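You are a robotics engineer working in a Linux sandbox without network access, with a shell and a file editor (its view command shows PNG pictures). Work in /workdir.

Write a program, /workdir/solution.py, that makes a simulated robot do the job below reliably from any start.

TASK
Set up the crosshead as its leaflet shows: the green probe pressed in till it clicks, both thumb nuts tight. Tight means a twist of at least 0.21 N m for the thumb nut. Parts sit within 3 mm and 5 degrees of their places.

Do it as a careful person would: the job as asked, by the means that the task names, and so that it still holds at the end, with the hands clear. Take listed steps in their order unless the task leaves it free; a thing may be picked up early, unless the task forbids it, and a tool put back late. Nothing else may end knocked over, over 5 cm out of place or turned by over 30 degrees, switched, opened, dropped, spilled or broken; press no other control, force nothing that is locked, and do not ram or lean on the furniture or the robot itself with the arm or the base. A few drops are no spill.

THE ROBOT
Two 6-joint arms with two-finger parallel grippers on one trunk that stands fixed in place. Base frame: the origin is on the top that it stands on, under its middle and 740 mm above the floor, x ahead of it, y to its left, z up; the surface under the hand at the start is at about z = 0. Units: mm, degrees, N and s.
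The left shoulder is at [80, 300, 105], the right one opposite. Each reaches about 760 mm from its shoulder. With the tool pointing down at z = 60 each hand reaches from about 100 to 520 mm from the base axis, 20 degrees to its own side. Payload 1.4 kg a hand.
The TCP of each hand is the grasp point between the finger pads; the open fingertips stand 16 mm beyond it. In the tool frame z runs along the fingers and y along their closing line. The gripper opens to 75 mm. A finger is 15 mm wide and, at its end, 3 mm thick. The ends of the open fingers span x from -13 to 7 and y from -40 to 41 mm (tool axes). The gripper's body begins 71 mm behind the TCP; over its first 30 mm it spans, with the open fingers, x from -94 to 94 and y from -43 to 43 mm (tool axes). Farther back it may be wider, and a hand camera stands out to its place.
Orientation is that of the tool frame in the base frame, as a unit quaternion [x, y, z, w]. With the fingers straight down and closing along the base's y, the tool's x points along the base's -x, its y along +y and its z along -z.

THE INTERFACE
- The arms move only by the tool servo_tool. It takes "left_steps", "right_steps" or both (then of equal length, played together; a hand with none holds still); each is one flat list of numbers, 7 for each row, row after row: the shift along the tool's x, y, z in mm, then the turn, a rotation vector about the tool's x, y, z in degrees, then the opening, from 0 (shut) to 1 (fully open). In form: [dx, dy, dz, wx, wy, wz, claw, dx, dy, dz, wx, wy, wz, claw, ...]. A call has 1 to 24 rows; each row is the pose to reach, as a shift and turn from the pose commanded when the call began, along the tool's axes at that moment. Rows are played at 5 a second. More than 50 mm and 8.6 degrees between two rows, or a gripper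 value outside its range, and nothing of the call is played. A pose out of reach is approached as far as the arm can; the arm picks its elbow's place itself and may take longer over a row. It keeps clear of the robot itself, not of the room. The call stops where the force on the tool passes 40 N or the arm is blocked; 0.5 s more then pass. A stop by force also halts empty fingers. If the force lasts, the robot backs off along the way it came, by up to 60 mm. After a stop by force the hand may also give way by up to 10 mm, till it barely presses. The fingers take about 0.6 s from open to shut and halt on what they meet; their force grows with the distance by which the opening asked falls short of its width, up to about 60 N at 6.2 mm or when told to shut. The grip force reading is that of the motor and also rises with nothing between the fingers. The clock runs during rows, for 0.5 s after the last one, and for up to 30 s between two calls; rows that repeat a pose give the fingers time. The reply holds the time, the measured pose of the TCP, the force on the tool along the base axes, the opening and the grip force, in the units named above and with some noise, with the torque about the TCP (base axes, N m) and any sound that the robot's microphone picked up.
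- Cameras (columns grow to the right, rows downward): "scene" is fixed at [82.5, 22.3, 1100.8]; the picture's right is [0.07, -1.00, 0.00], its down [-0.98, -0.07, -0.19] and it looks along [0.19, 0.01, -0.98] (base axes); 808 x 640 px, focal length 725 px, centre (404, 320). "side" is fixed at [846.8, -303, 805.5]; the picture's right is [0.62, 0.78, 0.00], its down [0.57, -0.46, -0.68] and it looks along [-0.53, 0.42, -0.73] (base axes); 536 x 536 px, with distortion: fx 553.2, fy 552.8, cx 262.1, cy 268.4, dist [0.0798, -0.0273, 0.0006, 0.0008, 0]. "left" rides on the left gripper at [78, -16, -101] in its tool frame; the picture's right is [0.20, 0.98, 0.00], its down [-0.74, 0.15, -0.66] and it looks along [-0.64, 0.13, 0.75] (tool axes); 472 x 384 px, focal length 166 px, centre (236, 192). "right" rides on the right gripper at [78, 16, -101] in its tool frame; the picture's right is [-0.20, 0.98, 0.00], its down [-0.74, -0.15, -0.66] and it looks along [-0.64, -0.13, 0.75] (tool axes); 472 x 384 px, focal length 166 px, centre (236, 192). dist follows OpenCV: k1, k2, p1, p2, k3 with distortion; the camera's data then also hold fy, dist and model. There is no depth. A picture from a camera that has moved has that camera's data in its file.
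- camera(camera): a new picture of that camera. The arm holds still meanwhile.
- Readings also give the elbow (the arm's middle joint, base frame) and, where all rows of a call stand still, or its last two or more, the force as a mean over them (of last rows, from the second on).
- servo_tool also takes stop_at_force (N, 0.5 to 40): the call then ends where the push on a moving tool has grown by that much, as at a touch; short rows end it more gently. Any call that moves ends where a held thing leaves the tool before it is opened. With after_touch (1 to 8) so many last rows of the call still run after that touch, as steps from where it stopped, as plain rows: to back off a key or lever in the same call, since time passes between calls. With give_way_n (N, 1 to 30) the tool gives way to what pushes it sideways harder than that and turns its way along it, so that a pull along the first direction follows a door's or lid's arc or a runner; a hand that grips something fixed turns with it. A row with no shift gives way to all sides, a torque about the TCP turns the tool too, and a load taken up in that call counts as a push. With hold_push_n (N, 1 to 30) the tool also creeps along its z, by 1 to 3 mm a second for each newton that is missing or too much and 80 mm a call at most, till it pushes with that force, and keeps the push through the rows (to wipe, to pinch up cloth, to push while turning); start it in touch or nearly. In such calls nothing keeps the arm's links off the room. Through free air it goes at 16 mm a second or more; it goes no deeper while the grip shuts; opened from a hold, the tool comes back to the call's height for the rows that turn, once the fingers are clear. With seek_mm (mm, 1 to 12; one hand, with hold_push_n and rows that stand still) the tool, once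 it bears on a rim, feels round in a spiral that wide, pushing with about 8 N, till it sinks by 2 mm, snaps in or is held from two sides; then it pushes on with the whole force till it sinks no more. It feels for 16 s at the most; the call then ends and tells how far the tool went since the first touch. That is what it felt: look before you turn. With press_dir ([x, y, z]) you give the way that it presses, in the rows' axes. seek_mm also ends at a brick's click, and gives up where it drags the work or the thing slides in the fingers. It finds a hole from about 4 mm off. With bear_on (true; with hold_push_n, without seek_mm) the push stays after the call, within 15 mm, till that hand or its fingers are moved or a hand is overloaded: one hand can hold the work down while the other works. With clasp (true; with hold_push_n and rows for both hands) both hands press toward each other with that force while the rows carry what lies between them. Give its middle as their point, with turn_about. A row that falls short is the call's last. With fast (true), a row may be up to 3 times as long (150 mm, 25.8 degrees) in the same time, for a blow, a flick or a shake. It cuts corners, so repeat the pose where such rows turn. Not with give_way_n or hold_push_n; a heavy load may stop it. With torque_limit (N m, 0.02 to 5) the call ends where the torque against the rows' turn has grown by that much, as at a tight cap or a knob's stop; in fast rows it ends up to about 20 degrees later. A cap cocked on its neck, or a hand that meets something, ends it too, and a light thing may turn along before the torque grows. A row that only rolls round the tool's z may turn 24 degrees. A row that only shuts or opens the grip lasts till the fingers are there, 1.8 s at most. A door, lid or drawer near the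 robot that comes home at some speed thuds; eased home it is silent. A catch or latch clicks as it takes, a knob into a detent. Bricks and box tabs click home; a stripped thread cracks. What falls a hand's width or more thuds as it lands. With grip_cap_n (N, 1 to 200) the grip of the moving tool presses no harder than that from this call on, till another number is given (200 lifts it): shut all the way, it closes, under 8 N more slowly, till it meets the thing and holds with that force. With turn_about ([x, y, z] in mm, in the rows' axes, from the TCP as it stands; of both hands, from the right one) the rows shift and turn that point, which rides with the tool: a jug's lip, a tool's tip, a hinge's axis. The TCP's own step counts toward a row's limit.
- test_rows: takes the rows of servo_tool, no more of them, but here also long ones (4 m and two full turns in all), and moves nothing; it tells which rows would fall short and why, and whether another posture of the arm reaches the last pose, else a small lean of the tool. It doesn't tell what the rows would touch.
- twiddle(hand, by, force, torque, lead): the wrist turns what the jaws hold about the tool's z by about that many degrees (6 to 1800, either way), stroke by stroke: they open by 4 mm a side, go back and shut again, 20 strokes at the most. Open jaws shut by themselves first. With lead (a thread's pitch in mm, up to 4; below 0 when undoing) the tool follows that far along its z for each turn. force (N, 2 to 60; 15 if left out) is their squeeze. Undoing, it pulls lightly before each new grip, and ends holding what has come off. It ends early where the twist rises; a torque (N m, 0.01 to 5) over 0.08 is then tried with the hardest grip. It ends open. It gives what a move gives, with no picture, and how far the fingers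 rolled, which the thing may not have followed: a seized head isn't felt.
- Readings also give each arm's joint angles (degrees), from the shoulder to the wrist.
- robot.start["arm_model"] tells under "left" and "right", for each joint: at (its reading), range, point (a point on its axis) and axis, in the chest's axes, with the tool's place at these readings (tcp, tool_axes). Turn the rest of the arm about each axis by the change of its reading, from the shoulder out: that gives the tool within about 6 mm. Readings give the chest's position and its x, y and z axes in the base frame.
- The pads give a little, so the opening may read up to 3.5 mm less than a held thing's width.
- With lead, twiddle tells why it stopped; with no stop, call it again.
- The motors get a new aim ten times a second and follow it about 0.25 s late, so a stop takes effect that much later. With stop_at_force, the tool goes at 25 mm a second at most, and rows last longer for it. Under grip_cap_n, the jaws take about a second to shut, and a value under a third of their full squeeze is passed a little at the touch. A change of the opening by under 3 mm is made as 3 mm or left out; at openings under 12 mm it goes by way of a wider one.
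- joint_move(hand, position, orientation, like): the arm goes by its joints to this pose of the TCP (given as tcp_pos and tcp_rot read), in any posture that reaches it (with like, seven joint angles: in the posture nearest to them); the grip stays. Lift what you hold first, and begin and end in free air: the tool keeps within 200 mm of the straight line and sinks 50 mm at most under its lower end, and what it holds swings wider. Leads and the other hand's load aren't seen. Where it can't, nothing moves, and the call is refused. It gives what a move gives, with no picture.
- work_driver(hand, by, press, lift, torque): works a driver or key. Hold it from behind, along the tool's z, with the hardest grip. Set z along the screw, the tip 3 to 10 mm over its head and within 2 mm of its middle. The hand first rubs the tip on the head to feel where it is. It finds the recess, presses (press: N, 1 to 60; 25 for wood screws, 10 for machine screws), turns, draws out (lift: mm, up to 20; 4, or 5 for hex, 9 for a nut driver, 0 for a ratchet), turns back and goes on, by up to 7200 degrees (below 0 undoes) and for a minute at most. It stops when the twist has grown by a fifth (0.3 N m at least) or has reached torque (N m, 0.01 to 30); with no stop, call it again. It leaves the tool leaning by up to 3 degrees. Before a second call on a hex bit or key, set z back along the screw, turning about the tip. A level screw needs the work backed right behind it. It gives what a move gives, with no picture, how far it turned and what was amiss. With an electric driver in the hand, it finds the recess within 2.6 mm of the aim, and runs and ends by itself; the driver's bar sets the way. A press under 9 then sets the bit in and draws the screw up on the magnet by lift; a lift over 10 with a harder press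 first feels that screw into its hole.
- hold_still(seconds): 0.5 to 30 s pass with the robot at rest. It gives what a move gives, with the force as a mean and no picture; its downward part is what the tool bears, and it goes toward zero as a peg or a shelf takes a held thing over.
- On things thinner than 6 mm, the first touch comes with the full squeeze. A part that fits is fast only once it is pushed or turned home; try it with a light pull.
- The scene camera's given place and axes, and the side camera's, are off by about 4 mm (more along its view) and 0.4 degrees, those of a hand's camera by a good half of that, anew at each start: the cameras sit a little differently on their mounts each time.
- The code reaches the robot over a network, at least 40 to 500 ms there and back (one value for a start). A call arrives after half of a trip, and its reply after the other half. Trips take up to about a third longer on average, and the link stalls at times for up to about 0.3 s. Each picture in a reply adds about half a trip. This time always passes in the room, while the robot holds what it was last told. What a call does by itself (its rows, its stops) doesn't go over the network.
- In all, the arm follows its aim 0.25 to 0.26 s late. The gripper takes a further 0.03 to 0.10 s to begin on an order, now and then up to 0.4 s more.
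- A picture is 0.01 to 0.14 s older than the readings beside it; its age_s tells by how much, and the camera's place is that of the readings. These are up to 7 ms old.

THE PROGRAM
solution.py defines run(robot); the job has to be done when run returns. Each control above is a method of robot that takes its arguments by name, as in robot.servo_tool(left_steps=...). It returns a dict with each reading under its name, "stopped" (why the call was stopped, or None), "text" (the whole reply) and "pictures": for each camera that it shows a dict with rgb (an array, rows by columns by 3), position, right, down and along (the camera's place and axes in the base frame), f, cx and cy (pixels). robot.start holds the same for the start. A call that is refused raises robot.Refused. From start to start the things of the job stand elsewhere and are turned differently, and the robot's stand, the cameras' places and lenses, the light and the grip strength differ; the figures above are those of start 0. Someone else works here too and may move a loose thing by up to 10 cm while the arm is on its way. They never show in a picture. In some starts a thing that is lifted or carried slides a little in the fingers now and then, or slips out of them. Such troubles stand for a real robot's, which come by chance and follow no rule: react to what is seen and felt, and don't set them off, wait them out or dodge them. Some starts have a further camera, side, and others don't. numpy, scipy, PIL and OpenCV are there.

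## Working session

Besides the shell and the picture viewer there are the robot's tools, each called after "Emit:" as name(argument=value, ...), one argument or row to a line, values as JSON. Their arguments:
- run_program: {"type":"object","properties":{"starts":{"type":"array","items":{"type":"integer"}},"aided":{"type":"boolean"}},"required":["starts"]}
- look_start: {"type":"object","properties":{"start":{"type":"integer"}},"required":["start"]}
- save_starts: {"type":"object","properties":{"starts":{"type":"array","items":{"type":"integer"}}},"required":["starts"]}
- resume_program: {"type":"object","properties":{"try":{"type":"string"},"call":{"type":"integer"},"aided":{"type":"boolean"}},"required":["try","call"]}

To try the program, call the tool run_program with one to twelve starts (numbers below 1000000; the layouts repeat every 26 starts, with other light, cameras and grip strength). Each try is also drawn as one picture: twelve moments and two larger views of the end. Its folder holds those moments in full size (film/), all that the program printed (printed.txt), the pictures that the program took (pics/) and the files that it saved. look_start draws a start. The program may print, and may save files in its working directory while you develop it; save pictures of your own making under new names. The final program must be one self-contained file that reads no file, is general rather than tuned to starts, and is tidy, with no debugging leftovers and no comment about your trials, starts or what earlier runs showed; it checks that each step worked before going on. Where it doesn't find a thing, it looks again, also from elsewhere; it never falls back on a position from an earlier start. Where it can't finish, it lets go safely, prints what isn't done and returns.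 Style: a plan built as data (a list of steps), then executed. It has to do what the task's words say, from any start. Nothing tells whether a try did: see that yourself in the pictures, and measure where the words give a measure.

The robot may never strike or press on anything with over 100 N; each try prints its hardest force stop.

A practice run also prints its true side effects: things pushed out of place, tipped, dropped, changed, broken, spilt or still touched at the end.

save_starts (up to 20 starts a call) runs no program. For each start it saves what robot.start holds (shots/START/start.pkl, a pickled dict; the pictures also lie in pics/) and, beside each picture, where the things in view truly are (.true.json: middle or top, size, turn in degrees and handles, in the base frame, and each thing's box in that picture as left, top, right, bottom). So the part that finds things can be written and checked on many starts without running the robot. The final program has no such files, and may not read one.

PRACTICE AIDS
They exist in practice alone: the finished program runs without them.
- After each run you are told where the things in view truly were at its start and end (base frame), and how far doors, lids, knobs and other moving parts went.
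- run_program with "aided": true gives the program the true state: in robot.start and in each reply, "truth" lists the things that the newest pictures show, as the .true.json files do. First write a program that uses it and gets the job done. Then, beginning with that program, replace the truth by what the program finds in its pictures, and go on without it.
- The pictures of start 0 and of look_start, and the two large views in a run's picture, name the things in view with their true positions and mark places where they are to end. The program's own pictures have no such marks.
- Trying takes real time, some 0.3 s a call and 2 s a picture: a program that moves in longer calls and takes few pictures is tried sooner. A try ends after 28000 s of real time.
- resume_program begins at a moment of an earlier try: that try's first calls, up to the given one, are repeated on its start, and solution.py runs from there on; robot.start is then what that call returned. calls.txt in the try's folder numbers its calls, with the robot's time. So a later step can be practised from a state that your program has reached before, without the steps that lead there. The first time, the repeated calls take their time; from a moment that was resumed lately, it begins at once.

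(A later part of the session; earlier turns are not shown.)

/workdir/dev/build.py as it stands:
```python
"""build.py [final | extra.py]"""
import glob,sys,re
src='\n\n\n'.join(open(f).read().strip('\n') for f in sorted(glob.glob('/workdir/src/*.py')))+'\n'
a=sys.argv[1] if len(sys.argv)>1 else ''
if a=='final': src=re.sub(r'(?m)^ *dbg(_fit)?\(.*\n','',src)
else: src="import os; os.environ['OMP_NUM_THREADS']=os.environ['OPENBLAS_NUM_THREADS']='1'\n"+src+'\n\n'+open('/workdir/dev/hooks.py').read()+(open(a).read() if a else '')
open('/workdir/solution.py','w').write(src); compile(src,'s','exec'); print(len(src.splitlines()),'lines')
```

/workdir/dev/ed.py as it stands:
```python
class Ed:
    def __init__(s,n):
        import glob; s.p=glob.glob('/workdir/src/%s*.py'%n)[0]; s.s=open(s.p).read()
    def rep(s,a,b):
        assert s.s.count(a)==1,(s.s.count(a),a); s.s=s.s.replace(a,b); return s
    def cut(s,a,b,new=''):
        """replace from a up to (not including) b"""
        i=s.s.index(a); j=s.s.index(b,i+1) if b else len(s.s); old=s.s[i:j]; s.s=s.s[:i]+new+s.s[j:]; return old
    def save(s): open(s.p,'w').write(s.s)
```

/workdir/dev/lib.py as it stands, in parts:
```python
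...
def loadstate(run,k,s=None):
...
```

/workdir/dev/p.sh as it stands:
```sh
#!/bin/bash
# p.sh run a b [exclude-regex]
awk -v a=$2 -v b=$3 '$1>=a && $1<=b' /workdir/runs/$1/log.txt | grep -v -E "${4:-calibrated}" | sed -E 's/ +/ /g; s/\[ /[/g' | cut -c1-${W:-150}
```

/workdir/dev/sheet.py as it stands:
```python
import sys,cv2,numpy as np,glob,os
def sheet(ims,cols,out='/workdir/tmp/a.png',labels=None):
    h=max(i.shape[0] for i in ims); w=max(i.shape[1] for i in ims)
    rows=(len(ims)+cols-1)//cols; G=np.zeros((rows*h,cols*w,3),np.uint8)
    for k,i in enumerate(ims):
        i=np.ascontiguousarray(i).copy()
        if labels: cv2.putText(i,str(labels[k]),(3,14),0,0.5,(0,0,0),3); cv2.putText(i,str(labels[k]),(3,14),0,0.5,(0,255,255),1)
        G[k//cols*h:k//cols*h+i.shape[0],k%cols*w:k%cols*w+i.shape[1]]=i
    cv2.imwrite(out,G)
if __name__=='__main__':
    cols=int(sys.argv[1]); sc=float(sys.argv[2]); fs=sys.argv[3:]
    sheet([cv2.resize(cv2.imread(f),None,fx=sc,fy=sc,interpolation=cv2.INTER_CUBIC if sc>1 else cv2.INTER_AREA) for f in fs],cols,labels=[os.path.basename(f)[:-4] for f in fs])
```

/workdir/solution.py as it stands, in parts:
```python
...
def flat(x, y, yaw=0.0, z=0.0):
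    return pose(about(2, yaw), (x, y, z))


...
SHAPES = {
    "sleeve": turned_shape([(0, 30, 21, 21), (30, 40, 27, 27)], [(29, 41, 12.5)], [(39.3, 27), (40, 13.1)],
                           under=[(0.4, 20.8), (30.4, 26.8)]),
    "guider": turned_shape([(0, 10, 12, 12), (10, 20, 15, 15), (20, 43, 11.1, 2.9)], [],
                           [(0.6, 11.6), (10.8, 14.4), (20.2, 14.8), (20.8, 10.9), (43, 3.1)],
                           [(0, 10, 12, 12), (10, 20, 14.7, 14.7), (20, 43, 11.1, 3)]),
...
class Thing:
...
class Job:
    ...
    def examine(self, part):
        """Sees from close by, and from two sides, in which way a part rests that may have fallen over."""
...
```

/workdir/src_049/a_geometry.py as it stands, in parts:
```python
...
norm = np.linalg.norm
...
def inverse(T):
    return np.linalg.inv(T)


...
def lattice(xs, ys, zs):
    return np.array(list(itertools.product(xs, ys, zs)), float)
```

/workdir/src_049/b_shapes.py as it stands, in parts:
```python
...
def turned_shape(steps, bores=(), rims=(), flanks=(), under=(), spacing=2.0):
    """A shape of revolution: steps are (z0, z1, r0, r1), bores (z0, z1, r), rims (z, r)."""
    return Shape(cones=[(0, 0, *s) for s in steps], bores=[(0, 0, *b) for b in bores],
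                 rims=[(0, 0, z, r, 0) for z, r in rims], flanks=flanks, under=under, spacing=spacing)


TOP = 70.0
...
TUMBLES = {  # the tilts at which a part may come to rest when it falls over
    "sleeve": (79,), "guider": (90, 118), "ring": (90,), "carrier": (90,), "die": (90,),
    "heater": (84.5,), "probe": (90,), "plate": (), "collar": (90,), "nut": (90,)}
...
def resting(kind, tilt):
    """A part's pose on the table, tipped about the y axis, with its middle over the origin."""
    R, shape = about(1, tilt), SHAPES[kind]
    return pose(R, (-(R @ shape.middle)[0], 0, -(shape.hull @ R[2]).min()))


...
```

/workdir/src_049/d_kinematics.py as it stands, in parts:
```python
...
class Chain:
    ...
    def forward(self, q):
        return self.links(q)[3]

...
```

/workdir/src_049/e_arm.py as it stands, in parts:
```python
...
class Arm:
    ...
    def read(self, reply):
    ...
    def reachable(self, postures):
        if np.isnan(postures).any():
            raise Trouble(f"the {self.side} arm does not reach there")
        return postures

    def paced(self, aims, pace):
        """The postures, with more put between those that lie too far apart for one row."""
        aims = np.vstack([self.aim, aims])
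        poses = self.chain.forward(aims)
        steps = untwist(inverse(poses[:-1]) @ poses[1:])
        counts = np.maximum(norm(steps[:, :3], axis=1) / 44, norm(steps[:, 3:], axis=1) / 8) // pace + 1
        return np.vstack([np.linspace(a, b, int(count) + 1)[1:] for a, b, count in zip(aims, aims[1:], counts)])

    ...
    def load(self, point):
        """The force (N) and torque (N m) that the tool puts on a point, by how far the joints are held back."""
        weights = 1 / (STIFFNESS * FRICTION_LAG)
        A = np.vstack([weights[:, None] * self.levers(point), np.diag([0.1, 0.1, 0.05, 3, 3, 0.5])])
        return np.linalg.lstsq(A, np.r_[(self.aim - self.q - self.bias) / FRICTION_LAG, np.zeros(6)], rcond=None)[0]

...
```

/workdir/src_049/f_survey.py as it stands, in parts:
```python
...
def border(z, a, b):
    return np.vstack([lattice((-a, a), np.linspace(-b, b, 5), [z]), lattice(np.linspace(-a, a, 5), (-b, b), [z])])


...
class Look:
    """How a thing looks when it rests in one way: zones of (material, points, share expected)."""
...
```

```bash
cd /workdir; cat dev/tw.py | head -30; python - <<'EOF'
import pickle
F=pickle.load(open('/workdir/runs/050_start210/fits.pkl','rb'))
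for t in F[-1]['truth']:
    if 'nut' in t['name'] or 'plate' in t['name'] or 'probe' in t['name']: print(t)
EOF
grep -E "TRUTH thumb|hold nut|set down" runs/050_start204/log.txt | cut -c1-110 | tail -22; ls runs/050_start210 | grep -v jpg | grep -v state
```

```text
import sys,re,numpy as np
L=open(f'/workdir/runs/{sys.argv[1]}/log.txt').read().split('\n')
cur=[]
def flush():
    global cur
    if cur:
        a=np.array(cur); print('   hold n=%d turned %.0f width %.1f-%.1f load %.2f..%.2f reading %.2f..%.2f last gave %.2f'%(len(a),a[:,0].sum(),a[0,1],a[-1,1],a[:3,2].mean(),a[-3:,2].mean(),a[:3,3].mean(),a[-3:,3].mean(),a[-1,0]))
    cur=[]
for l in L:
    w=l.replace('[',' ').replace(']',' ').split()
    if len(w)<3: continue
    if w[2]=='twist': cur.append((float(w[4]),float(w[5]),-float(w[11]),float(w[14])))
    elif w[2]=='snug':
        flush()
        if float(w[4])>0.16: print(w[0],'snug',w[3],w[4],w[7],end='')
    elif w[2] in('strokes','TROUBLE') or (w[2]=='TRUTH' and int(w[0])>500): flush(); print(l[:100])
flush()
{'name': 'clamp plate', 'centre': [325.0, 125.0, 126.0], 'size': [116.0, 42.0, 10.0], 'yaw': -90.0, 'tilt': 1, 'foot_top_z': [120.0, 132.0]}
{'name': 'thumb nut', 'centre': [325.0, 167.0, 148.0], 'size': [30.0, 30.0, 14.0], 'yaw': -57.0, 'tilt': 0, 'foot_top_z': [140.0, 155.0]}
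{'name': 'thumb nut', 'centre': [325.0, 83.0, 146.0], 'size': [30.0, 30.0, 14.0], 'yaw': 65.0, 'tilt': 0, 'foot_top_z': [139.0, 154.0]}
{'name': 'heat probe', 'centre': [283.0, 125.0, 69.0], 'size': [14.0, 14.0, 46.0], 'yaw': -50.0, 'tilt': 0, 'foot_top_z': [46.0, 92.0]}
480 t722 hold nut left 3.44 tilt 20 [0.19 0.   7.38] -50 -30 bank -0.00
494 t748 TRUTH thumb nut [369. -55.  22.] 1
502 t766 TRUTH thumb nut [ 403. -104.   14.] 90
508 t782 hold nut left 6.31 tilt 45 [3.89 0.   9.39] -80 -30 bank 0.00
523 t810 TRUTH thumb nut [ 258. -299.   22.] 2
525 t815 TRUTH thumb nut [324. 166. 167.] 2
527 t817 TRUTH thumb nut [325. 168. 160.] 3
533 t823 TRUTH thumb nut [330. 170. 157.] 1
542 t832 TRUTH thumb nut [325. 167. 154.] 0
612 t962 TRUTH thumb nut [325. 167. 148.] 0
612 t962 hold nut left 10.62 tilt 60 [ 6.    0.   10.26] -174 -40 bank 0.00
624 t981 TRUTH thumb nut [ 403. -103.   42.] 90
627 t988 TRUTH thumb nut [324.  84. 168.] 0
629 t990 TRUTH thumb nut [324.  82. 160.] 0
636 t997 TRUTH thumb nut [328.  87. 157.] 1
644 t1005 TRUTH thumb nut [325.  83. 154.] 0
714 t1138 TRUTH thumb nut [325.  83. 148.] 0
calls.txt
film
film.png
fits.pkl
log.txt
pics
printed.txt
solution.py
```

```bash
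cd /workdir; W=150 dev/p.sh 050_start209 238 275 "swept|unsteady|anchored" | head -50
```

```text
238 t355 sank [-0.82 0.16 -36.64] [-0.88 -0.77 -0.95 0.14 -0.37 0.05]
239 t357 sank [-2.03 0.23 -37.34] [-0.62 -0.29 -5.32 0.03 -0.24 0.07]
240 t358 sank [-2.21 -0.05 -37.36] [0.17 0.49 -5.18 -0.12 -0.01 -0.08]
241 t358 TRUTH cartridge heater [285. 165. 61.] 0
241 t358 #92 locate block agree 0.90 n 154
241 t358 stopped at [-1.71 -0.57 1.08] [1.01 0.13]
245 t362 #93 locate block agree 0.93 n 162
245 t362 #94 inspect heater agree 0.92 n 103
245 t362 verified heater 0.92 103 0.01 [0.92 0.51 0.48 0.38 0.27 0.27 0.34 0.25 0.26 0.24 0.24 0.23 0.23 0.25]
245 t362 STATE 13 call 245
245 t362 hold heater left 7.07 tilt 38 [2.68 0. 49.35] -15 0 bank 0.00
247 t372 #95 locate heater agree 0.60 n 13
247 t372 #96 locate heater agree 0.31 n 73
247 t372 sighted heater [487.63 -13.45 -2.18] [501.22 -15.84 -0. ] 0.00
247 t372 TROUBLE the heater does not show as it should
253 t387 found 7 of 7 ('heater', 1.11, [501.0, -16.0]) ('probe', 1.05, [471.0, -11.0]) ('nut', 1.04, [212.0, -124.0]) ('nut', 1.03, [153.0, 98.0]) ('c
253 t387 hold heater right 7.30 tilt 38 [2.68 0. 49.35] 5 20 bank -0.00
257 t406 #97 locate heater agree 0.00 n 0
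257 t406 TROUBLE the heater is hidden from the hand's camera
263 t420 found 7 of 7 ('heater', 1.11, [501.0, -16.0]) ('probe', 1.05, [470.0, -11.0]) ('nut', 1.04, [212.0, -124.0]) ('nut', 1.03, [153.0, 98.0]) ('c
263 t420 hold heater left 11.60 tilt 38 [2.68 0. 49.35] 15 0 bank -0.00
267 t437 #98 locate heater agree 0.81 n 78
267 t437 sighted heater [504.24 -14.84 -0.9 ] [502.45 -15.59 -0.01] 0.79
271 t441 at grasp [0.47 -0.15 0.4 0.21 -0.01 -0.01] [1.1 -2. 1.4]
272 t442 shut 14.40 57.80 [-0.71 -0.24 -1.08 0.14 0.01 0.04] [-1.43 1.28 0.26]
274 t444 TRUTH cartridge heater [502. -11. 63.] 0
274 t444 #99 grip heater agree 0.88 n 133
```

```bash
cd /workdir; cat > /tmp/s.py <<'EOF'
import glob,re,os
for d in sorted(glob.glob('runs/0[345]*_start*')):
    f=d+'/log.txt'
    if not os.path.exists(f): continue
    L=open(f).read().split('\n')
    for i,l in enumerate(L):
        if 'left the tool' in l:
            j=max([k for k in range(i) if ' shut ' in L[k]] or [0])
            t0=int(L[j].split()[1][1:]); t1=int(l.split()[1][1:])
            sw=[x for x in L[j:i] if ' swept ' in x]
            ab=any(' above ' in x for x in L[j:i])
            kind=re.search(r'the (\w+) slipped',' '.join(L[i:i+3])); kind=kind.group(1) if kind else '?'
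            before=[x for x in L[j:i] if 'TRUTH' in x and kind in x][:1]
            after=[x for x in L[i:i+60] if 'TRUTH' in x and kind in x][:1]
            g=lambda a:re.sub(r'\s+',' ',a[0][a[0].index('['):]) if a else ''
            print(d[5:],kind,'dt',t1-t0,'calls',int(l.split()[0])-int(L[j].split()[0]),re.search(r'row \d+',l).group(0) if 'row' in l else '','sweeps',len(sw),'insert' if ab else '',g(before),'->',g(after))
EOF
python /tmp/s.py
```

```text
032_start12 ? dt 321 calls 221 row 4 sweeps 4 insert  -> 
032_start12 ? dt 351 calls 247 row 5 sweeps 4 insert  -> 
032_start12 ? dt 382 calls 272 row 6 sweeps 4 insert  -> 
032_start12 ? dt 413 calls 294 row 6 sweeps 5 insert  -> 
032_start19 ? dt 272 calls 147 row 6 sweeps 4 insert  -> 
032_start19 ? dt 311 calls 173 row 3 sweeps 4 insert  -> 
032_start19 ? dt 347 calls 197 row 5 sweeps 4 insert  -> 
032_start19 ? dt 381 calls 221 row 6 sweeps 4 insert  -> 
032_start19 ? dt 416 calls 245 row 6 sweeps 4 insert  -> 
032_start19 ? dt 452 calls 269 row 6 sweeps 4 insert  -> 
032_start19 ? dt 600 calls 364 row 6 sweeps 5 insert  -> 
032_start19 ? dt 638 calls 387 row 6 sweeps 6 insert  -> 
032_start21 ? dt 349 calls 220 row 6 sweeps 4 insert  -> 
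032_start21 ? dt 450 calls 295 row 5 sweeps 4 insert  -> 
032_start4 ? dt 214 calls 135 row 3 sweeps 3 insert  -> 
032_start4 ? dt 247 calls 162 row 5 sweeps 3 insert  -> 
032_start4 ? dt 278 calls 188 row 6 sweeps 3 insert  -> 
032_start4 ? dt 310 calls 213 row 6 sweeps 3 insert  -> 
032_start4 ? dt 373 calls 261 row 6 sweeps 4 insert  -> 
032_start4 ? dt 404 calls 286 row 5 sweeps 4 insert  -> 
032_start4 ? dt 435 calls 310 row 5 sweeps 4 insert  -> 
032_start4 ? dt 465 calls 334 row 6 sweeps 4 insert  -> 
032_start4 ? dt 501 calls 360 row 6 sweeps 5 insert  -> 
032_start6 ring dt 4 calls 3 row 4 sweeps 0  [410. -5. 25.] 2 -> [410. -5. 8.] 0
032_start6 carrier dt 3 calls 3 row 5 sweeps 0  [370. 176. 28.] 3 -> [383. 155. 11.] 0
032_start9 ? dt 361 calls 244 row 6 sweeps 4 insert  -> 
032_start9 ? dt 393 calls 270 row 3 sweeps 4 insert  -> 
032_start9 ? dt 424 calls 295 row 6 sweeps 4 insert  -> 
032_start9 ? dt 491 calls 346 row 6 sweeps 5 insert  -> 
032_start9 ? dt 521 calls 370 row 6 sweeps 5 insert  -> 
034_start15 ring dt 4 calls 3 row 5 sweeps 0  [345. -13. 27.] 1 -> [360. 10. 8.] 0
034_start15 die dt 4 calls 3 row 5 sweeps 0  [367. 282. 39.] 1 -> [375. 248. 13.] 0
035_start14 die dt 5 calls 3 row 10 sweeps 0  [274. 82. 36.] 1 -> [379. -41. 13.] 0
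037_start106 sleeve dt 5 calls 4 row 5 sweeps 1  [358. 372. 31.] 1 -> [359. 366. 20.] 0
037_start106 ring dt 4 calls 3 row 9 sweeps 0  [194. 60. 30.] 1 -> [214. 90. 8.] 0
037_start109 nut dt 91 calls 72 row 4 sweeps 2 insert [ 147. -222. 26.] 0 -> [184. 223. 28.] 1
037_start112 guider dt 5 calls 3 row 6 sweeps 0  [211. 344. 65.] 0 -> [262. 334. 15.] 90
037_start116 die dt 5 calls 3 row 9 sweeps 0  [233. 465. 40.] 1 -> [320. 389. 13.] 0
037_start125 plate dt 4 calls 3 row 4 sweeps 0  [ 470. -172. 15.] 1 -> [ 478. -177. 5.] 0
044_start136 nut dt 2 calls 1 row 3 sweeps 0   -> [ 684. -199. 7.] 0
044_start148 heater dt 2 calls 1 row 4 sweeps 0   -> [ 137. -138. 7.] 85
045_start167 die dt 4 calls 3 row 6 sweeps 0  [159. 123. 35.] 1 -> [237. 88. 13.] 0
045_start167 plate dt 9 calls 4 row 24 sweeps 1  [ 301. -333. 20.] 2 -> [ 389. -341. 18.] 179
045_start180 guider dt 5 calls 3 row 6 sweeps 0  [367. 380. 60.] 1 -> [381. 396. 13.] 118
048_start4 die dt 14 calls 9 row 4 sweeps 0  [ 323. -450. 50.] 90 -> [ 339. -476. 16.] 90
050_start201 plate dt 5 calls 4 row 4 sweeps 1  [315. 26. 17.] 2 -> [308. 24. 5.] 0
050_start204 carrier dt 5 calls 3 row 6 sweeps 0  [428. 335. 31.] 2 -> [421. 261. 11.] 0
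050_start204 nut dt 4 calls 3 row 9 sweeps 0  [369. -55. 22.] 1 -> [ 403. -104. 14.] 90
050_start208 guider dt 4 calls 3 row 6 sweeps 0  [465. 252. 61.] 1 -> [490. 224. 13.] 118
050_start211 guider dt 5 calls 3 row 5 sweeps 0  [125. 125. 65.] 0 -> [190. 96. 22.] 0
050_start212 ring dt 4 calls 3 row 4 sweeps 0  [463. -93. 29.] 1 -> [470. -89. 8.] 0
050_start212 plate dt 5 calls 4 row 4 sweeps 1  [ 485. -560. 16.] 2 -> [ 461. -562. 5.] 0
```

```bash
cd /workdir/dev; cat > /tmp/e.py <<'EOF'
from ed import Ed
e=Ed('i_')
e.rep("np.clip(np.median(self.drag[seat]), 0.05, 0.2)","np.clip(np.median(self.drag.get(seat, [0.1])), 0.05, 0.2)")
e.save()
EOF
PYTHONPATH=. python /tmp/e.py; cat > lint.py <<'EOF'
import ast,re,collections
s=open('/workdir/solution.py').read(); t=ast.parse(s)
loads=collections.Counter()
for n in ast.walk(t):
    if isinstance(n,ast.Name) and isinstance(n.ctx,ast.Load): loads[n.id]+=1
    if isinstance(n,ast.Attribute) and isinstance(n.ctx,ast.Load): loads[n.attr]+=1
for n in ast.walk(t):
    if isinstance(n,(ast.FunctionDef,ast.ClassDef)) and not loads[n.name] and not n.name.startswith('__'): print('unused def',n.name)
    if isinstance(n,ast.Attribute) and isinstance(n.ctx,ast.Store) and not loads[n.attr]: print('unused attr',n.attr,n.lineno)
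    if isinstance(n,ast.Name) and isinstance(n.ctx,ast.Store) and not loads[n.id] and n.id!='_': print('unused name',n.id,n.lineno)
    if isinstance(n,ast.FunctionDef):
        used={m.id for m in ast.walk(n) if isinstance(m,ast.Name) and isinstance(m.ctx,ast.Load)}
        for m in ast.walk(n):
            if isinstance(m,ast.Name) and isinstance(m.ctx,ast.Store) and m.id not in used and m.id!='_': print('unused local',n.name,m.id,m.lineno)
        for a in n.args.args:
            if a.arg not in used and a.arg!='self': print('unused arg',n.name,a.arg)
    if isinstance(n,(ast.Import,ast.ImportFrom)):
        for a in n.names:
            if not loads[a.asname or a.name]: print('unused import',a.name)
print('long',[(i+1,len(l)) for i,l in enumerate(s.split('\n')) if len(l)>125])
print('dbg',len(re.findall('dbg',s)))
EOF
cd ..; python dev/build.py final; python dev/lint.py; cd dev; cat > /tmp/t.py <<'EOF'
from lib import *
job=loadstate('050_start210',8,2)
p=Thing('nut',SHAPES['nut'],flat(1000,0)); job.things.append(p); job.examine(p); print('ok',p.T[:3,3])
EOF
PYTHONPATH=. python /tmp/t.py
```

```text
2158 lines
unused def angle
unused arg edges eye
unused local levers now 814
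unused name now 814
long [(239, 127), (723, 128), (962, 128), (963, 131), (983, 132), (984, 132), (985, 127)]
dbg 0Traceback (most recent call last):
  File "/tmp/t.py", line 1, in <module>
    from lib import *
  File "/workdir/dev/lib.py", line 3, in <module>
    for _f in sorted(_g.glob('/workdir/src/*.py')): exec(compile(open(_f).read(),_f,'exec'))
                                                    ~~~~^^^^^^^^^^^^^^^^^^^^^^^^^^^^^^^^^^^^
  File "/workdir/src/a_geometry.py", line 11, in <module>
    import cv2
ModuleNotFoundError: No module named 'cv2'
```

```bash
cd /workdir/dev; cat > /tmp/e.py <<'EOF'
from ed import Ed
e=Ed('a_')
e.cut('def angle(a, b):','def to_segment')
e.save()
e=Ed('b_')
e.rep('''    "probe": turned_shape([(0, 2, 1.1, 2.3), (2, 24, 2.3, 2.3), (24, 46, 6.8, 6.8)], [], [(0, 1.1), (24.1, 6.8), (46, 6.8)],
                          [(2, 24, 2.25, 2.25), (24, 46, 6.9, 6.9)], spacing=1.5),''','''    "probe": turned_shape([(0, 2, 1.1, 2.3), (2, 24, 2.3, 2.3), (24, 46, 6.8, 6.8)], [],
                          [(0, 1.1), (24.1, 6.8), (46, 6.8)], [(2, 24, 2.25, 2.25), (24, 46, 6.9, 6.9)], spacing=1.5),''')
e.rep('''    "collar": turned_shape([(0, 9, 11, 11)], [(-1, 10, 4.4)], [(8.8, 11), (9, 4.4)], under=[(0.2, 11), (0, 4.4)], spacing=1.5),''','''    "collar": turned_shape([(0, 9, 11, 11)], [(-1, 10, 4.4)], [(8.8, 11), (9, 4.4)],
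                           under=[(0.2, 11), (0, 4.4)], spacing=1.5),''')
e.save()
e=Ed('e_')
e.rep("now, moved = self.pose, self.forward(self.q + 0.01 * np.eye(6)) @ inverse(self.pose)","moved = self.forward(self.q + 0.01 * np.eye(6)) @ inverse(self.pose)")
e.rep('''        aims = self.paced(np.clip(self.reachable(aims), *(self.chain.range + [[0.3], [-0.3]])), 3 if options.get("fast") else 1)
''','''        aims = np.clip(self.reachable(aims), *(self.chain.range + [[0.3], [-0.3]]))
        aims = self.paced(aims, 3 if options.get("fast") else 1)
''')
e.save()
e=Ed('f_')
e.cut('    Look("heater", [("white", lattice([-4]',']\n\n\ndef fallen_look','''    Look("heater", [("white", lattice([-4], (-4, 4), (41, 47, 54)), 1),
                    ("solid", lattice([-4], [0], (4, 12, 20, 28)), 0.8),
                    ("ground", lattice([0], (-9.5, 9.5), (2, 12, 22)), 0.9),
                    ("ground", lattice([0], (-13, 13), (42, 54)), 0.9),
                    ("ground", lattice([0], (-3, 3), (-6, 65)), 0.9)],
         resting("heater", *TUMBLES["heater"]), range(0, 360, 8), 2),
''')
e.cut('BLOCK_LOOK = ','LEAFLET_LOOK','''BLOCK_LOOK = Look("block", [("steel", lattice((-52, -27, 27, 52), (-52, -25, 25, 52), [TOP]), 1),
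                            ("blue", border(10, 67, 79), 0.5), ("table", border(10, 100, 94), 0.8),
                            ("face", border(TOP, 54, 54), 1)], yaws=range(0, 180, 5), stride=4)
RACK_LOOK = Look("rack", [("warm", lattice((-12, 12), np.linspace(-98, 98, 8), [44]), 1),
                          ("table", border(30, 34, 116), 0.8)], yaws=range(0, 180, 4), stride=5)
''')
e.save()
EOF
PYTHONPATH=.:$PYTHONPATH python /tmp/e.py; cat >> lib.py <<'EOF'
def angle(a, b): return float(np.degrees(np.arctan2(norm(np.cross(a, b)), a @ b)))
EOF
PYTHONPATH=.:$PYTHONPATH python /tmp/t.py; cd ..; python dev/build.py final; python dev/lint.py; grep -n "angle(" src/*.py dev/hooks.py
```

```text
ok [1000.    0.    0.]
2160 lines
unused arg edges eye
long []
dbg 0
```

```bash
cd /workdir; grep -E "TROUBLE|TRUTH" runs/037_start106/log.txt | cut -c1-110 | awk '/TROUBLE/{print;n=2;next} n>0{print;n--}' | head -40; cat > /tmp/s.py <<'EOF'
import glob,re,os,numpy as np
for d in sorted(glob.glob('runs/0[345]*_start*')):
    f=d+'/log.txt'
    if not os.path.exists(f) or int(d.split('start')[1])<100: continue
    L=open(f).read().split('\n')
    for i,l in enumerate(L):
        m=re.search(r'TROUBLE the (\w+) is not where',l)
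        if m:
            a=[x for x in L[max(0,i-8):i+25] if 'TRUTH' in x and m.group(1) in x][:1]
            print(d[5:],m.group(1),re.sub(r'\s+',' ',a[0][a[0].index('['):]) if a else '')
EOF
python /tmp/s.py
```

```text
45 t90 TROUBLE the sleeve slipped out of the fingers
51 t102 TRUTH flow sleeve [359. 366.  20.] 0
62 t121 TRUTH flow sleeve [355. 364.  33.] 2
114 t186 TROUBLE the ring slipped out of the fingers
121 t202 TRUTH melt ring [214.  90.   8.] 0
135 t227 TRUTH melt ring [213.  89.  32.] 0
436 t591 TROUBLE the collar is not where it was seen
460 t620 TROUBLE the left arm fell short: left hand out of reach, approached as far as the arm can
545 t663 TROUBLE the right arm fell short: right hand out of reach, approached as far as the arm can
631 t710 TROUBLE the right arm fell short: right hand out of reach, approached as far as the arm can
717 t758 TROUBLE the right arm fell short: right hand out of reach, approached as far as the arm can
757 t792 TROUBLE the left arm fell short: left hand out of reach, approached as far as the arm can
782 t821 TROUBLE the left arm fell short: left hand out of reach, approached as far as the arm can
786 t825 TROUBLE the left arm fell short: left hand out of reach, approached as far as the arm can
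790 t828 TROUBLE the left arm fell short: left hand out of reach, approached as far as the arm can
794 t832 TROUBLE the left arm fell short: left hand out of reach, approached as far as the arm can
037_start106 collar [130. 280. 5.] 0
037_start112 guider 
037_start112 guider 
037_start112 guider 
037_start112 guider 
037_start112 guider 
037_start112 guider 
037_start113 guider [161. 201. 22.] 0
037_start116 die [234. 466. 13.] 0
039_start110 nut 
039_start110 nut 
039_start110 nut 
044_start131 carrier 
044_start139 sleeve [334. 351. 20.] 0
044_start148 heater [ 137. -138. 7.] 85
044_start148 heater [195. 26. 7.] 85
044_start148 heater 
044_start148 heater 
044_start148 heater 
044_start148 heater 
044_start148 heater 
044_start153 sleeve [475. 419. 20.] 0
045_start167 die [184. 72. 13.] 0
045_start174 plate [ 202. -138. 5.] 0
045_start180 guider 
045_start180 guider 
045_start180 guider 
045_start180 guider 
045_start180 guider 
045_start180 guider 
045_start180 guider 
050_start203 nut [ 346. -334. 7.] 0
050_start204 sleeve [412. 534. 20.] 1
050_start208 ring [201. 381. 32.] 1
050_start211 sleeve [524. 162. 20.] 0
```

```bash
cd /workdir; python dev/build.py
```

```text
2264 lines
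```

Emit:
run_program(
  starts=[106,148],
  aided=true,
)

```text
start 106: the program ran to its end; ended at 1115 s after 856 calls; force stops 0; side effects: none; picture: runs/051_start106/film.png
truly, at the start (base frame, mm): flow sleeve middle [362.0, 373.0, 20.0], turned 159.0 degrees; brass guider middle [363.0, 286.0, 22.0], turned -138.0 degrees; melt ring middle [194.0, 58.0, 8.0], turned 44.0 degrees; die carrier middle [205.0, 326.0, 11.0], turned 148.0 degrees; nosed die middle [535.0, 462.0, 13.0], turned 108.0 degrees; clamp plate middle [289.0, -123.0, 5.0], turned -60.0 degrees; thrust collar middle [184.0, 239.0, 5.0], turned -128.0 degrees; thrust collar middle [354.0, -240.0, 5.0], turned -92.0 degrees; cartridge heater middle [478.0, 157.0, 29.0], turned 68.0 degrees; cartridge heater middle [88.0, -59.0, 29.0], turned -16.0 degrees; cartridge heater middle [509.0, 102.0, 29.0], turned 97.0 degrees; cartridge heater middle [521.0, 52.0, 29.0], turned 78.0 degrees; thumb nut middle [387.0, -94.0, 7.0], turned 106.0 degrees; thumb nut middle [400.0, 14.0, 7.0], turned -133.0 degrees; heat probe middle [470.0, -5.0, 45.0], turned -90.0 degrees; die polish tin middle [680.0, -405.0, 18.0], turned -42.0 degrees
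truly, at the end (base frame, mm): flow sleeve middle [325.0, 125.0, 60.0], turned 44.0 degrees; brass guider middle [325.0, 125.0, 90.0], turned 132.0 degrees; melt ring middle [324.0, 124.0, 88.0], turned 75.0 degrees; die carrier middle [324.0, 125.0, 101.0], turned 178.0 degrees; nosed die middle [325.0, 125.0, 117.0], turned 29.0 degrees; clamp plate middle [325.0, 125.0, 126.0], turned -90.0 degrees; thrust collar middle [324.0, 83.0, 135.0], turned 116.0 degrees; thrust collar middle [326.0, 167.0, 136.0], turned -44.0 degrees; cartridge heater middle [365.0, 85.0, 61.0], turned 66.0 degrees; cartridge heater middle [365.0, 165.0, 61.0], turned 94.0 degrees; cartridge heater middle [285.0, 165.0, 61.0], turned 136.0 degrees; cartridge heater middle [285.0, 85.0, 61.0], turned 79.0 degrees; thumb nut middle [325.0, 167.0, 148.0], turned -66.0 degrees; thumb nut middle [325.0, 83.0, 146.0], turned 69.0 degrees; heat probe middle [283.0, 125.0, 69.0], turned -50.0 degrees
The crosshead is set up.

start 148: the program ran to its end; ended at 7127 s after 4363 calls; force stops 0; side effects: none; picture: runs/051_start148/film.png
truly, at the start (base frame, mm): flow sleeve middle [152.0, 72.0, 20.0], turned 133.0 degrees; brass guider middle [482.0, -45.0, 22.0], turned 157.0 degrees; melt ring middle [176.0, -43.0, 8.0], turned 8.0 degrees; die carrier middle [431.0, 38.0, 11.0], turned -169.0 degrees; nosed die middle [583.0, 110.0, 13.0], turned 9.0 degrees; clamp plate middle [160.0, -194.0, 5.0], turned 68.0 degrees; thrust collar middle [243.0, -340.0, 5.0], turned 119.0 degrees; thrust collar middle [529.0, -199.0, 5.0], turned 89.0 degrees; cartridge heater middle [290.0, -495.0, 29.0], turned 15.0 degrees; cartridge heater middle [392.0, -338.0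, 29.0], turned 173.0 degrees; cartridge heater middle [114.0, -136.0, 7.0], turned -178.0 degrees; cartridge heater middle [611.0, -468.0, 29.0], turned 24.0 degrees; thumb nut middle [437.0, -200.0, 7.0], turned 87.0 degrees; thumb nut middle [519.0, -296.0, 7.0], turned 8.0 degrees; heat probe middle [470.0, -305.0, 45.0], turned -90.0 degrees; tooling clipboard middle [650.0, 305.0, 6.0], turned -83.0 degrees
truly, at the end (base frame, mm): flow sleeve middle [325.0, -175.0, 60.0], turned 139.0 degrees; brass guider middle [325.0, -175.0, 90.0], turned -143.0 degrees; melt ring middle [324.0, -175.0, 88.0], turned 14.0 degrees; die carrier middle [324.0, -174.0, 101.0], turned -137.0 degrees; nosed die middle [325.0, -174.0, 117.0], turned -64.0 degrees; clamp plate middle [325.0, -174.0, 126.0], turned 89.0 degrees; thrust collar middle [326.0, -133.0, 136.0], turned -173.0 degrees; thrust collar middle [325.0, -216.0, 136.0], turned 78.0 degrees; cartridge heater middle [365.0, -135.0, 61.0], turned 74.0 degrees; cartridge heater middle [365.0, -215.0, 61.0], turned 164.0 degrees; cartridge heater middle [285.0, -215.0, 61.0], turned -105.0 degrees; cartridge heater middle [285.0, -135.0, 61.0], turned 44.0 degrees; thumb nut middle [320.0, -372.0, 7.0], turned -130.0 degrees; thumb nut middle [325.0, -133.0, 148.0], turned -23.0 degrees; heat probe middle [283.0, -175.0, 69.0], turned -91.0 degrees
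Stopped: the fingers missed the nut. Not done: tighten the nut, tighten the nut, tighten the nut, clear the hands.
```

```bash
cd /workdir; grep -E "TROUBLE|STOPPED|examined|STATE" runs/051_start106/log.txt | grep -v STATE | cut -c1-120; echo; grep -E "TROUBLE|STOPPED|examined|STATE|TRUTH thumb|verified nut|hold nut|strokes" runs/051_start148/log.txt | cut -c1-130 | awk '/STATE 1[0-9]/{f=1} f' | head -70
```

```text
210 t385 STATE 10 call 210
239 t436 STATE 11 call 239
265 t473 STATE 12 call 265
295 t519 STATE 13 call 295
460 t765 TROUBLE the heater does not go in
477 t808 examined heater 0.64 [307.67   4.37   4.78] 84.50 -41.43
479 t812 examined heater 0.51 [310.84   6.93   4.78] 84.50 -42.91
549 t924 STATE 14 call 549
576 t964 STATE 15 call 576
590 t989 STATE 16 call 590
598 t1008 TROUBLE the plate is not where it was seen
641 t1084 STATE 17 call 641
667 t1122 STATE 18 call 667
692 t1156 STATE 19 call 692
692 t1156 hold nut right 3.51 tilt 15 [-0.32  0.    6.92] 10 30 bank 0.00
701 t1170 TRUTH thumb nut [ 518. -296.   27.] 1
703 t1174 TRUTH thumb nut [ 325. -132.  167.] 1
705 t1176 TRUTH thumb nut [ 325. -132.  160.] 1
710 t1182 TRUTH thumb nut [ 322. -130.  157.] 1
717 t1191 TRUTH thumb nut [ 325. -133.  154.] 0
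721 t1196 verified nut 0.95 62 1.15 [0.48 0.22 0.95 0.87]
721 t1196 STATE 20 call 721
721 t1196 strokes right 0.00 113.19 -46.81
785 t1333 TRUTH thumb nut [ 325. -133.  148.] 0
785 t1333 verified nut 0.87 61 1.21 [0.87 0.87 0.73 0.14 0.12]
785 t1333 STATE 21 call 785
785 t1333 hold nut right 9.83 tilt -10 [-1.28  0.    6.8 ] -20 -220 bank 0.00
793 t1346 TRUTH thumb nut [ 437. -200.   26.] 1
794 t1348 STOPPED stopped in row 6 (right hand): the held thing left the tool; the commanded pose is now the measured one
794 t1348 TROUBLE the nut slipped out of the fingers
804 t1375 examined nut 0.86 [ 404.07 -241.61    0.  ] 0.00 0.00
806 t1379 examined nut 0.81 [ 406.76 -243.54    0.  ] 0.00 0.00
806 t1379 hold nut right 12.14 tilt -2 [-1.02  0.    5.83] -46 bank -0.17
817 t1407 TROUBLE the fingers missed the nut
822 t1420 TRUTH thumb nut [ 412. -267.    7.] 180
825 t1432 examined nut 0.82 [ 405.02 -263.23    0.  ] 0.00 0.00
827 t1436 examined nut 0.80 [ 404.5  -261.62    0.  ] 0.00 0.00
827 t1436 hold nut right 8.88 tilt 15 [-0.32  0.    6.92] -75 20 bank 0.00
839 t1454 TRUTH thumb nut [ 407. -270.   25.] 177
842 t1462 TRUTH thumb nut [ 329. -214.  170.] 178
844 t1465 TRUTH thumb nut [ 330. -214.  160.] 177
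849 t1471 TRUTH thumb nut [ 329. -212.  157.] 177
856 t1479 TRUTH thumb nut [ 331. -216.  157.] 177
869 t1495 TRUTH thumb nut [ 335. -216.  157.] 178
900 t1532 TRUTH thumb nut [ 330. -219.  157.] 178
945 t1586 TRUTH thumb nut [ 327. -218.  157.] 178
946 t1588 TROUBLE the nut does not go in
951 t1595 TRUTH thumb nut [ 171. -154.   29.] 178
960 t1614 TRUTH thumb nut [ 172. -153.    7.] 180
963 t1627 examined nut 0.84 [ 163.28 -151.98    0.  ] 0.00 0.00
965 t1631 examined nut 0.86 [ 167.69 -152.53    0.  ] 0.00 0.00
966 t1631 hold nut right 3.86 tilt 15 [-0.32  0.    6.92] 21 -10 bank 0.00
978 t1651 TRUTH thumb nut [ 329. -219.  170.] 179
980 t1653 TRUTH thumb nut [ 329. -219.  162.] 179
986 t1661 TRUTH thumb nut [ 329. -214.  157.] 180
1028 t1711 TRUTH thumb nut [ 333. -219.  157.] 179
1077 t1771 TRUTH thumb nut [ 325. -218.  147.] 178
1081 t1776 verified nut 0.25 65 -0.07 [0.17 0.24 0.25 0.16]
1083 t1780 verified nut 0.35 59 2.24 [0.30 0.31 0.28 0.35]
1085 t1782 verified nut 0.34 64 -0.40 [0.16 0.25 0.34 0.30]
1087 t1785 verified nut 0.45 66 -3.75 [0.35 0.45 0.27 0.35]
1087 t1785 STATE 22 call 1087
1087 t1785 strokes right 0.00 98.35 -61.65
1151 t1923 verified nut 0.77 57 -1.31 [0.77 0.32 0.11 0.26 0.34]
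1151 t1923 STATE 23 call 1151
1151 t1923 strokes right 0.00 98.35 -61.65
1499 t2500 TROUBLE the nut does not come tight
1501 t2504 strokes right 0.00 98.35 -61.65
1846 t3077 TROUBLE the nut does not come tight
1848 t3080 strokes right 0.00 128.35 -31.65
```

```bash
cd /workdir; ls; wc -l src/*.py; ls runs | tail -20
```

```text
dev
final_036.py
pics
runs
shots
solution.py
src
src_026
src_032
src_034
src_035
src_037
src_044
src_045
src_049
start0
tmp
   113 src/a_geometry.py
   179 src/b_shapes.py
   164 src/c_sight.py
   128 src/d_kinematics.py
   294 src/e_arm.py
   201 src/f_survey.py
   192 src/g_planning.py
   173 src/h_work.py
   686 src/i_job.py
    45 src/z_plan.py
  2175 total
049_start0
049_start10
049_start2
049_start3
049_start8
049_start9
050_start201
050_start202
050_start203
050_start204
050_start205
050_start206
050_start207
050_start208
050_start209
050_start210
050_start211
050_start212
051_start106
051_start148
```

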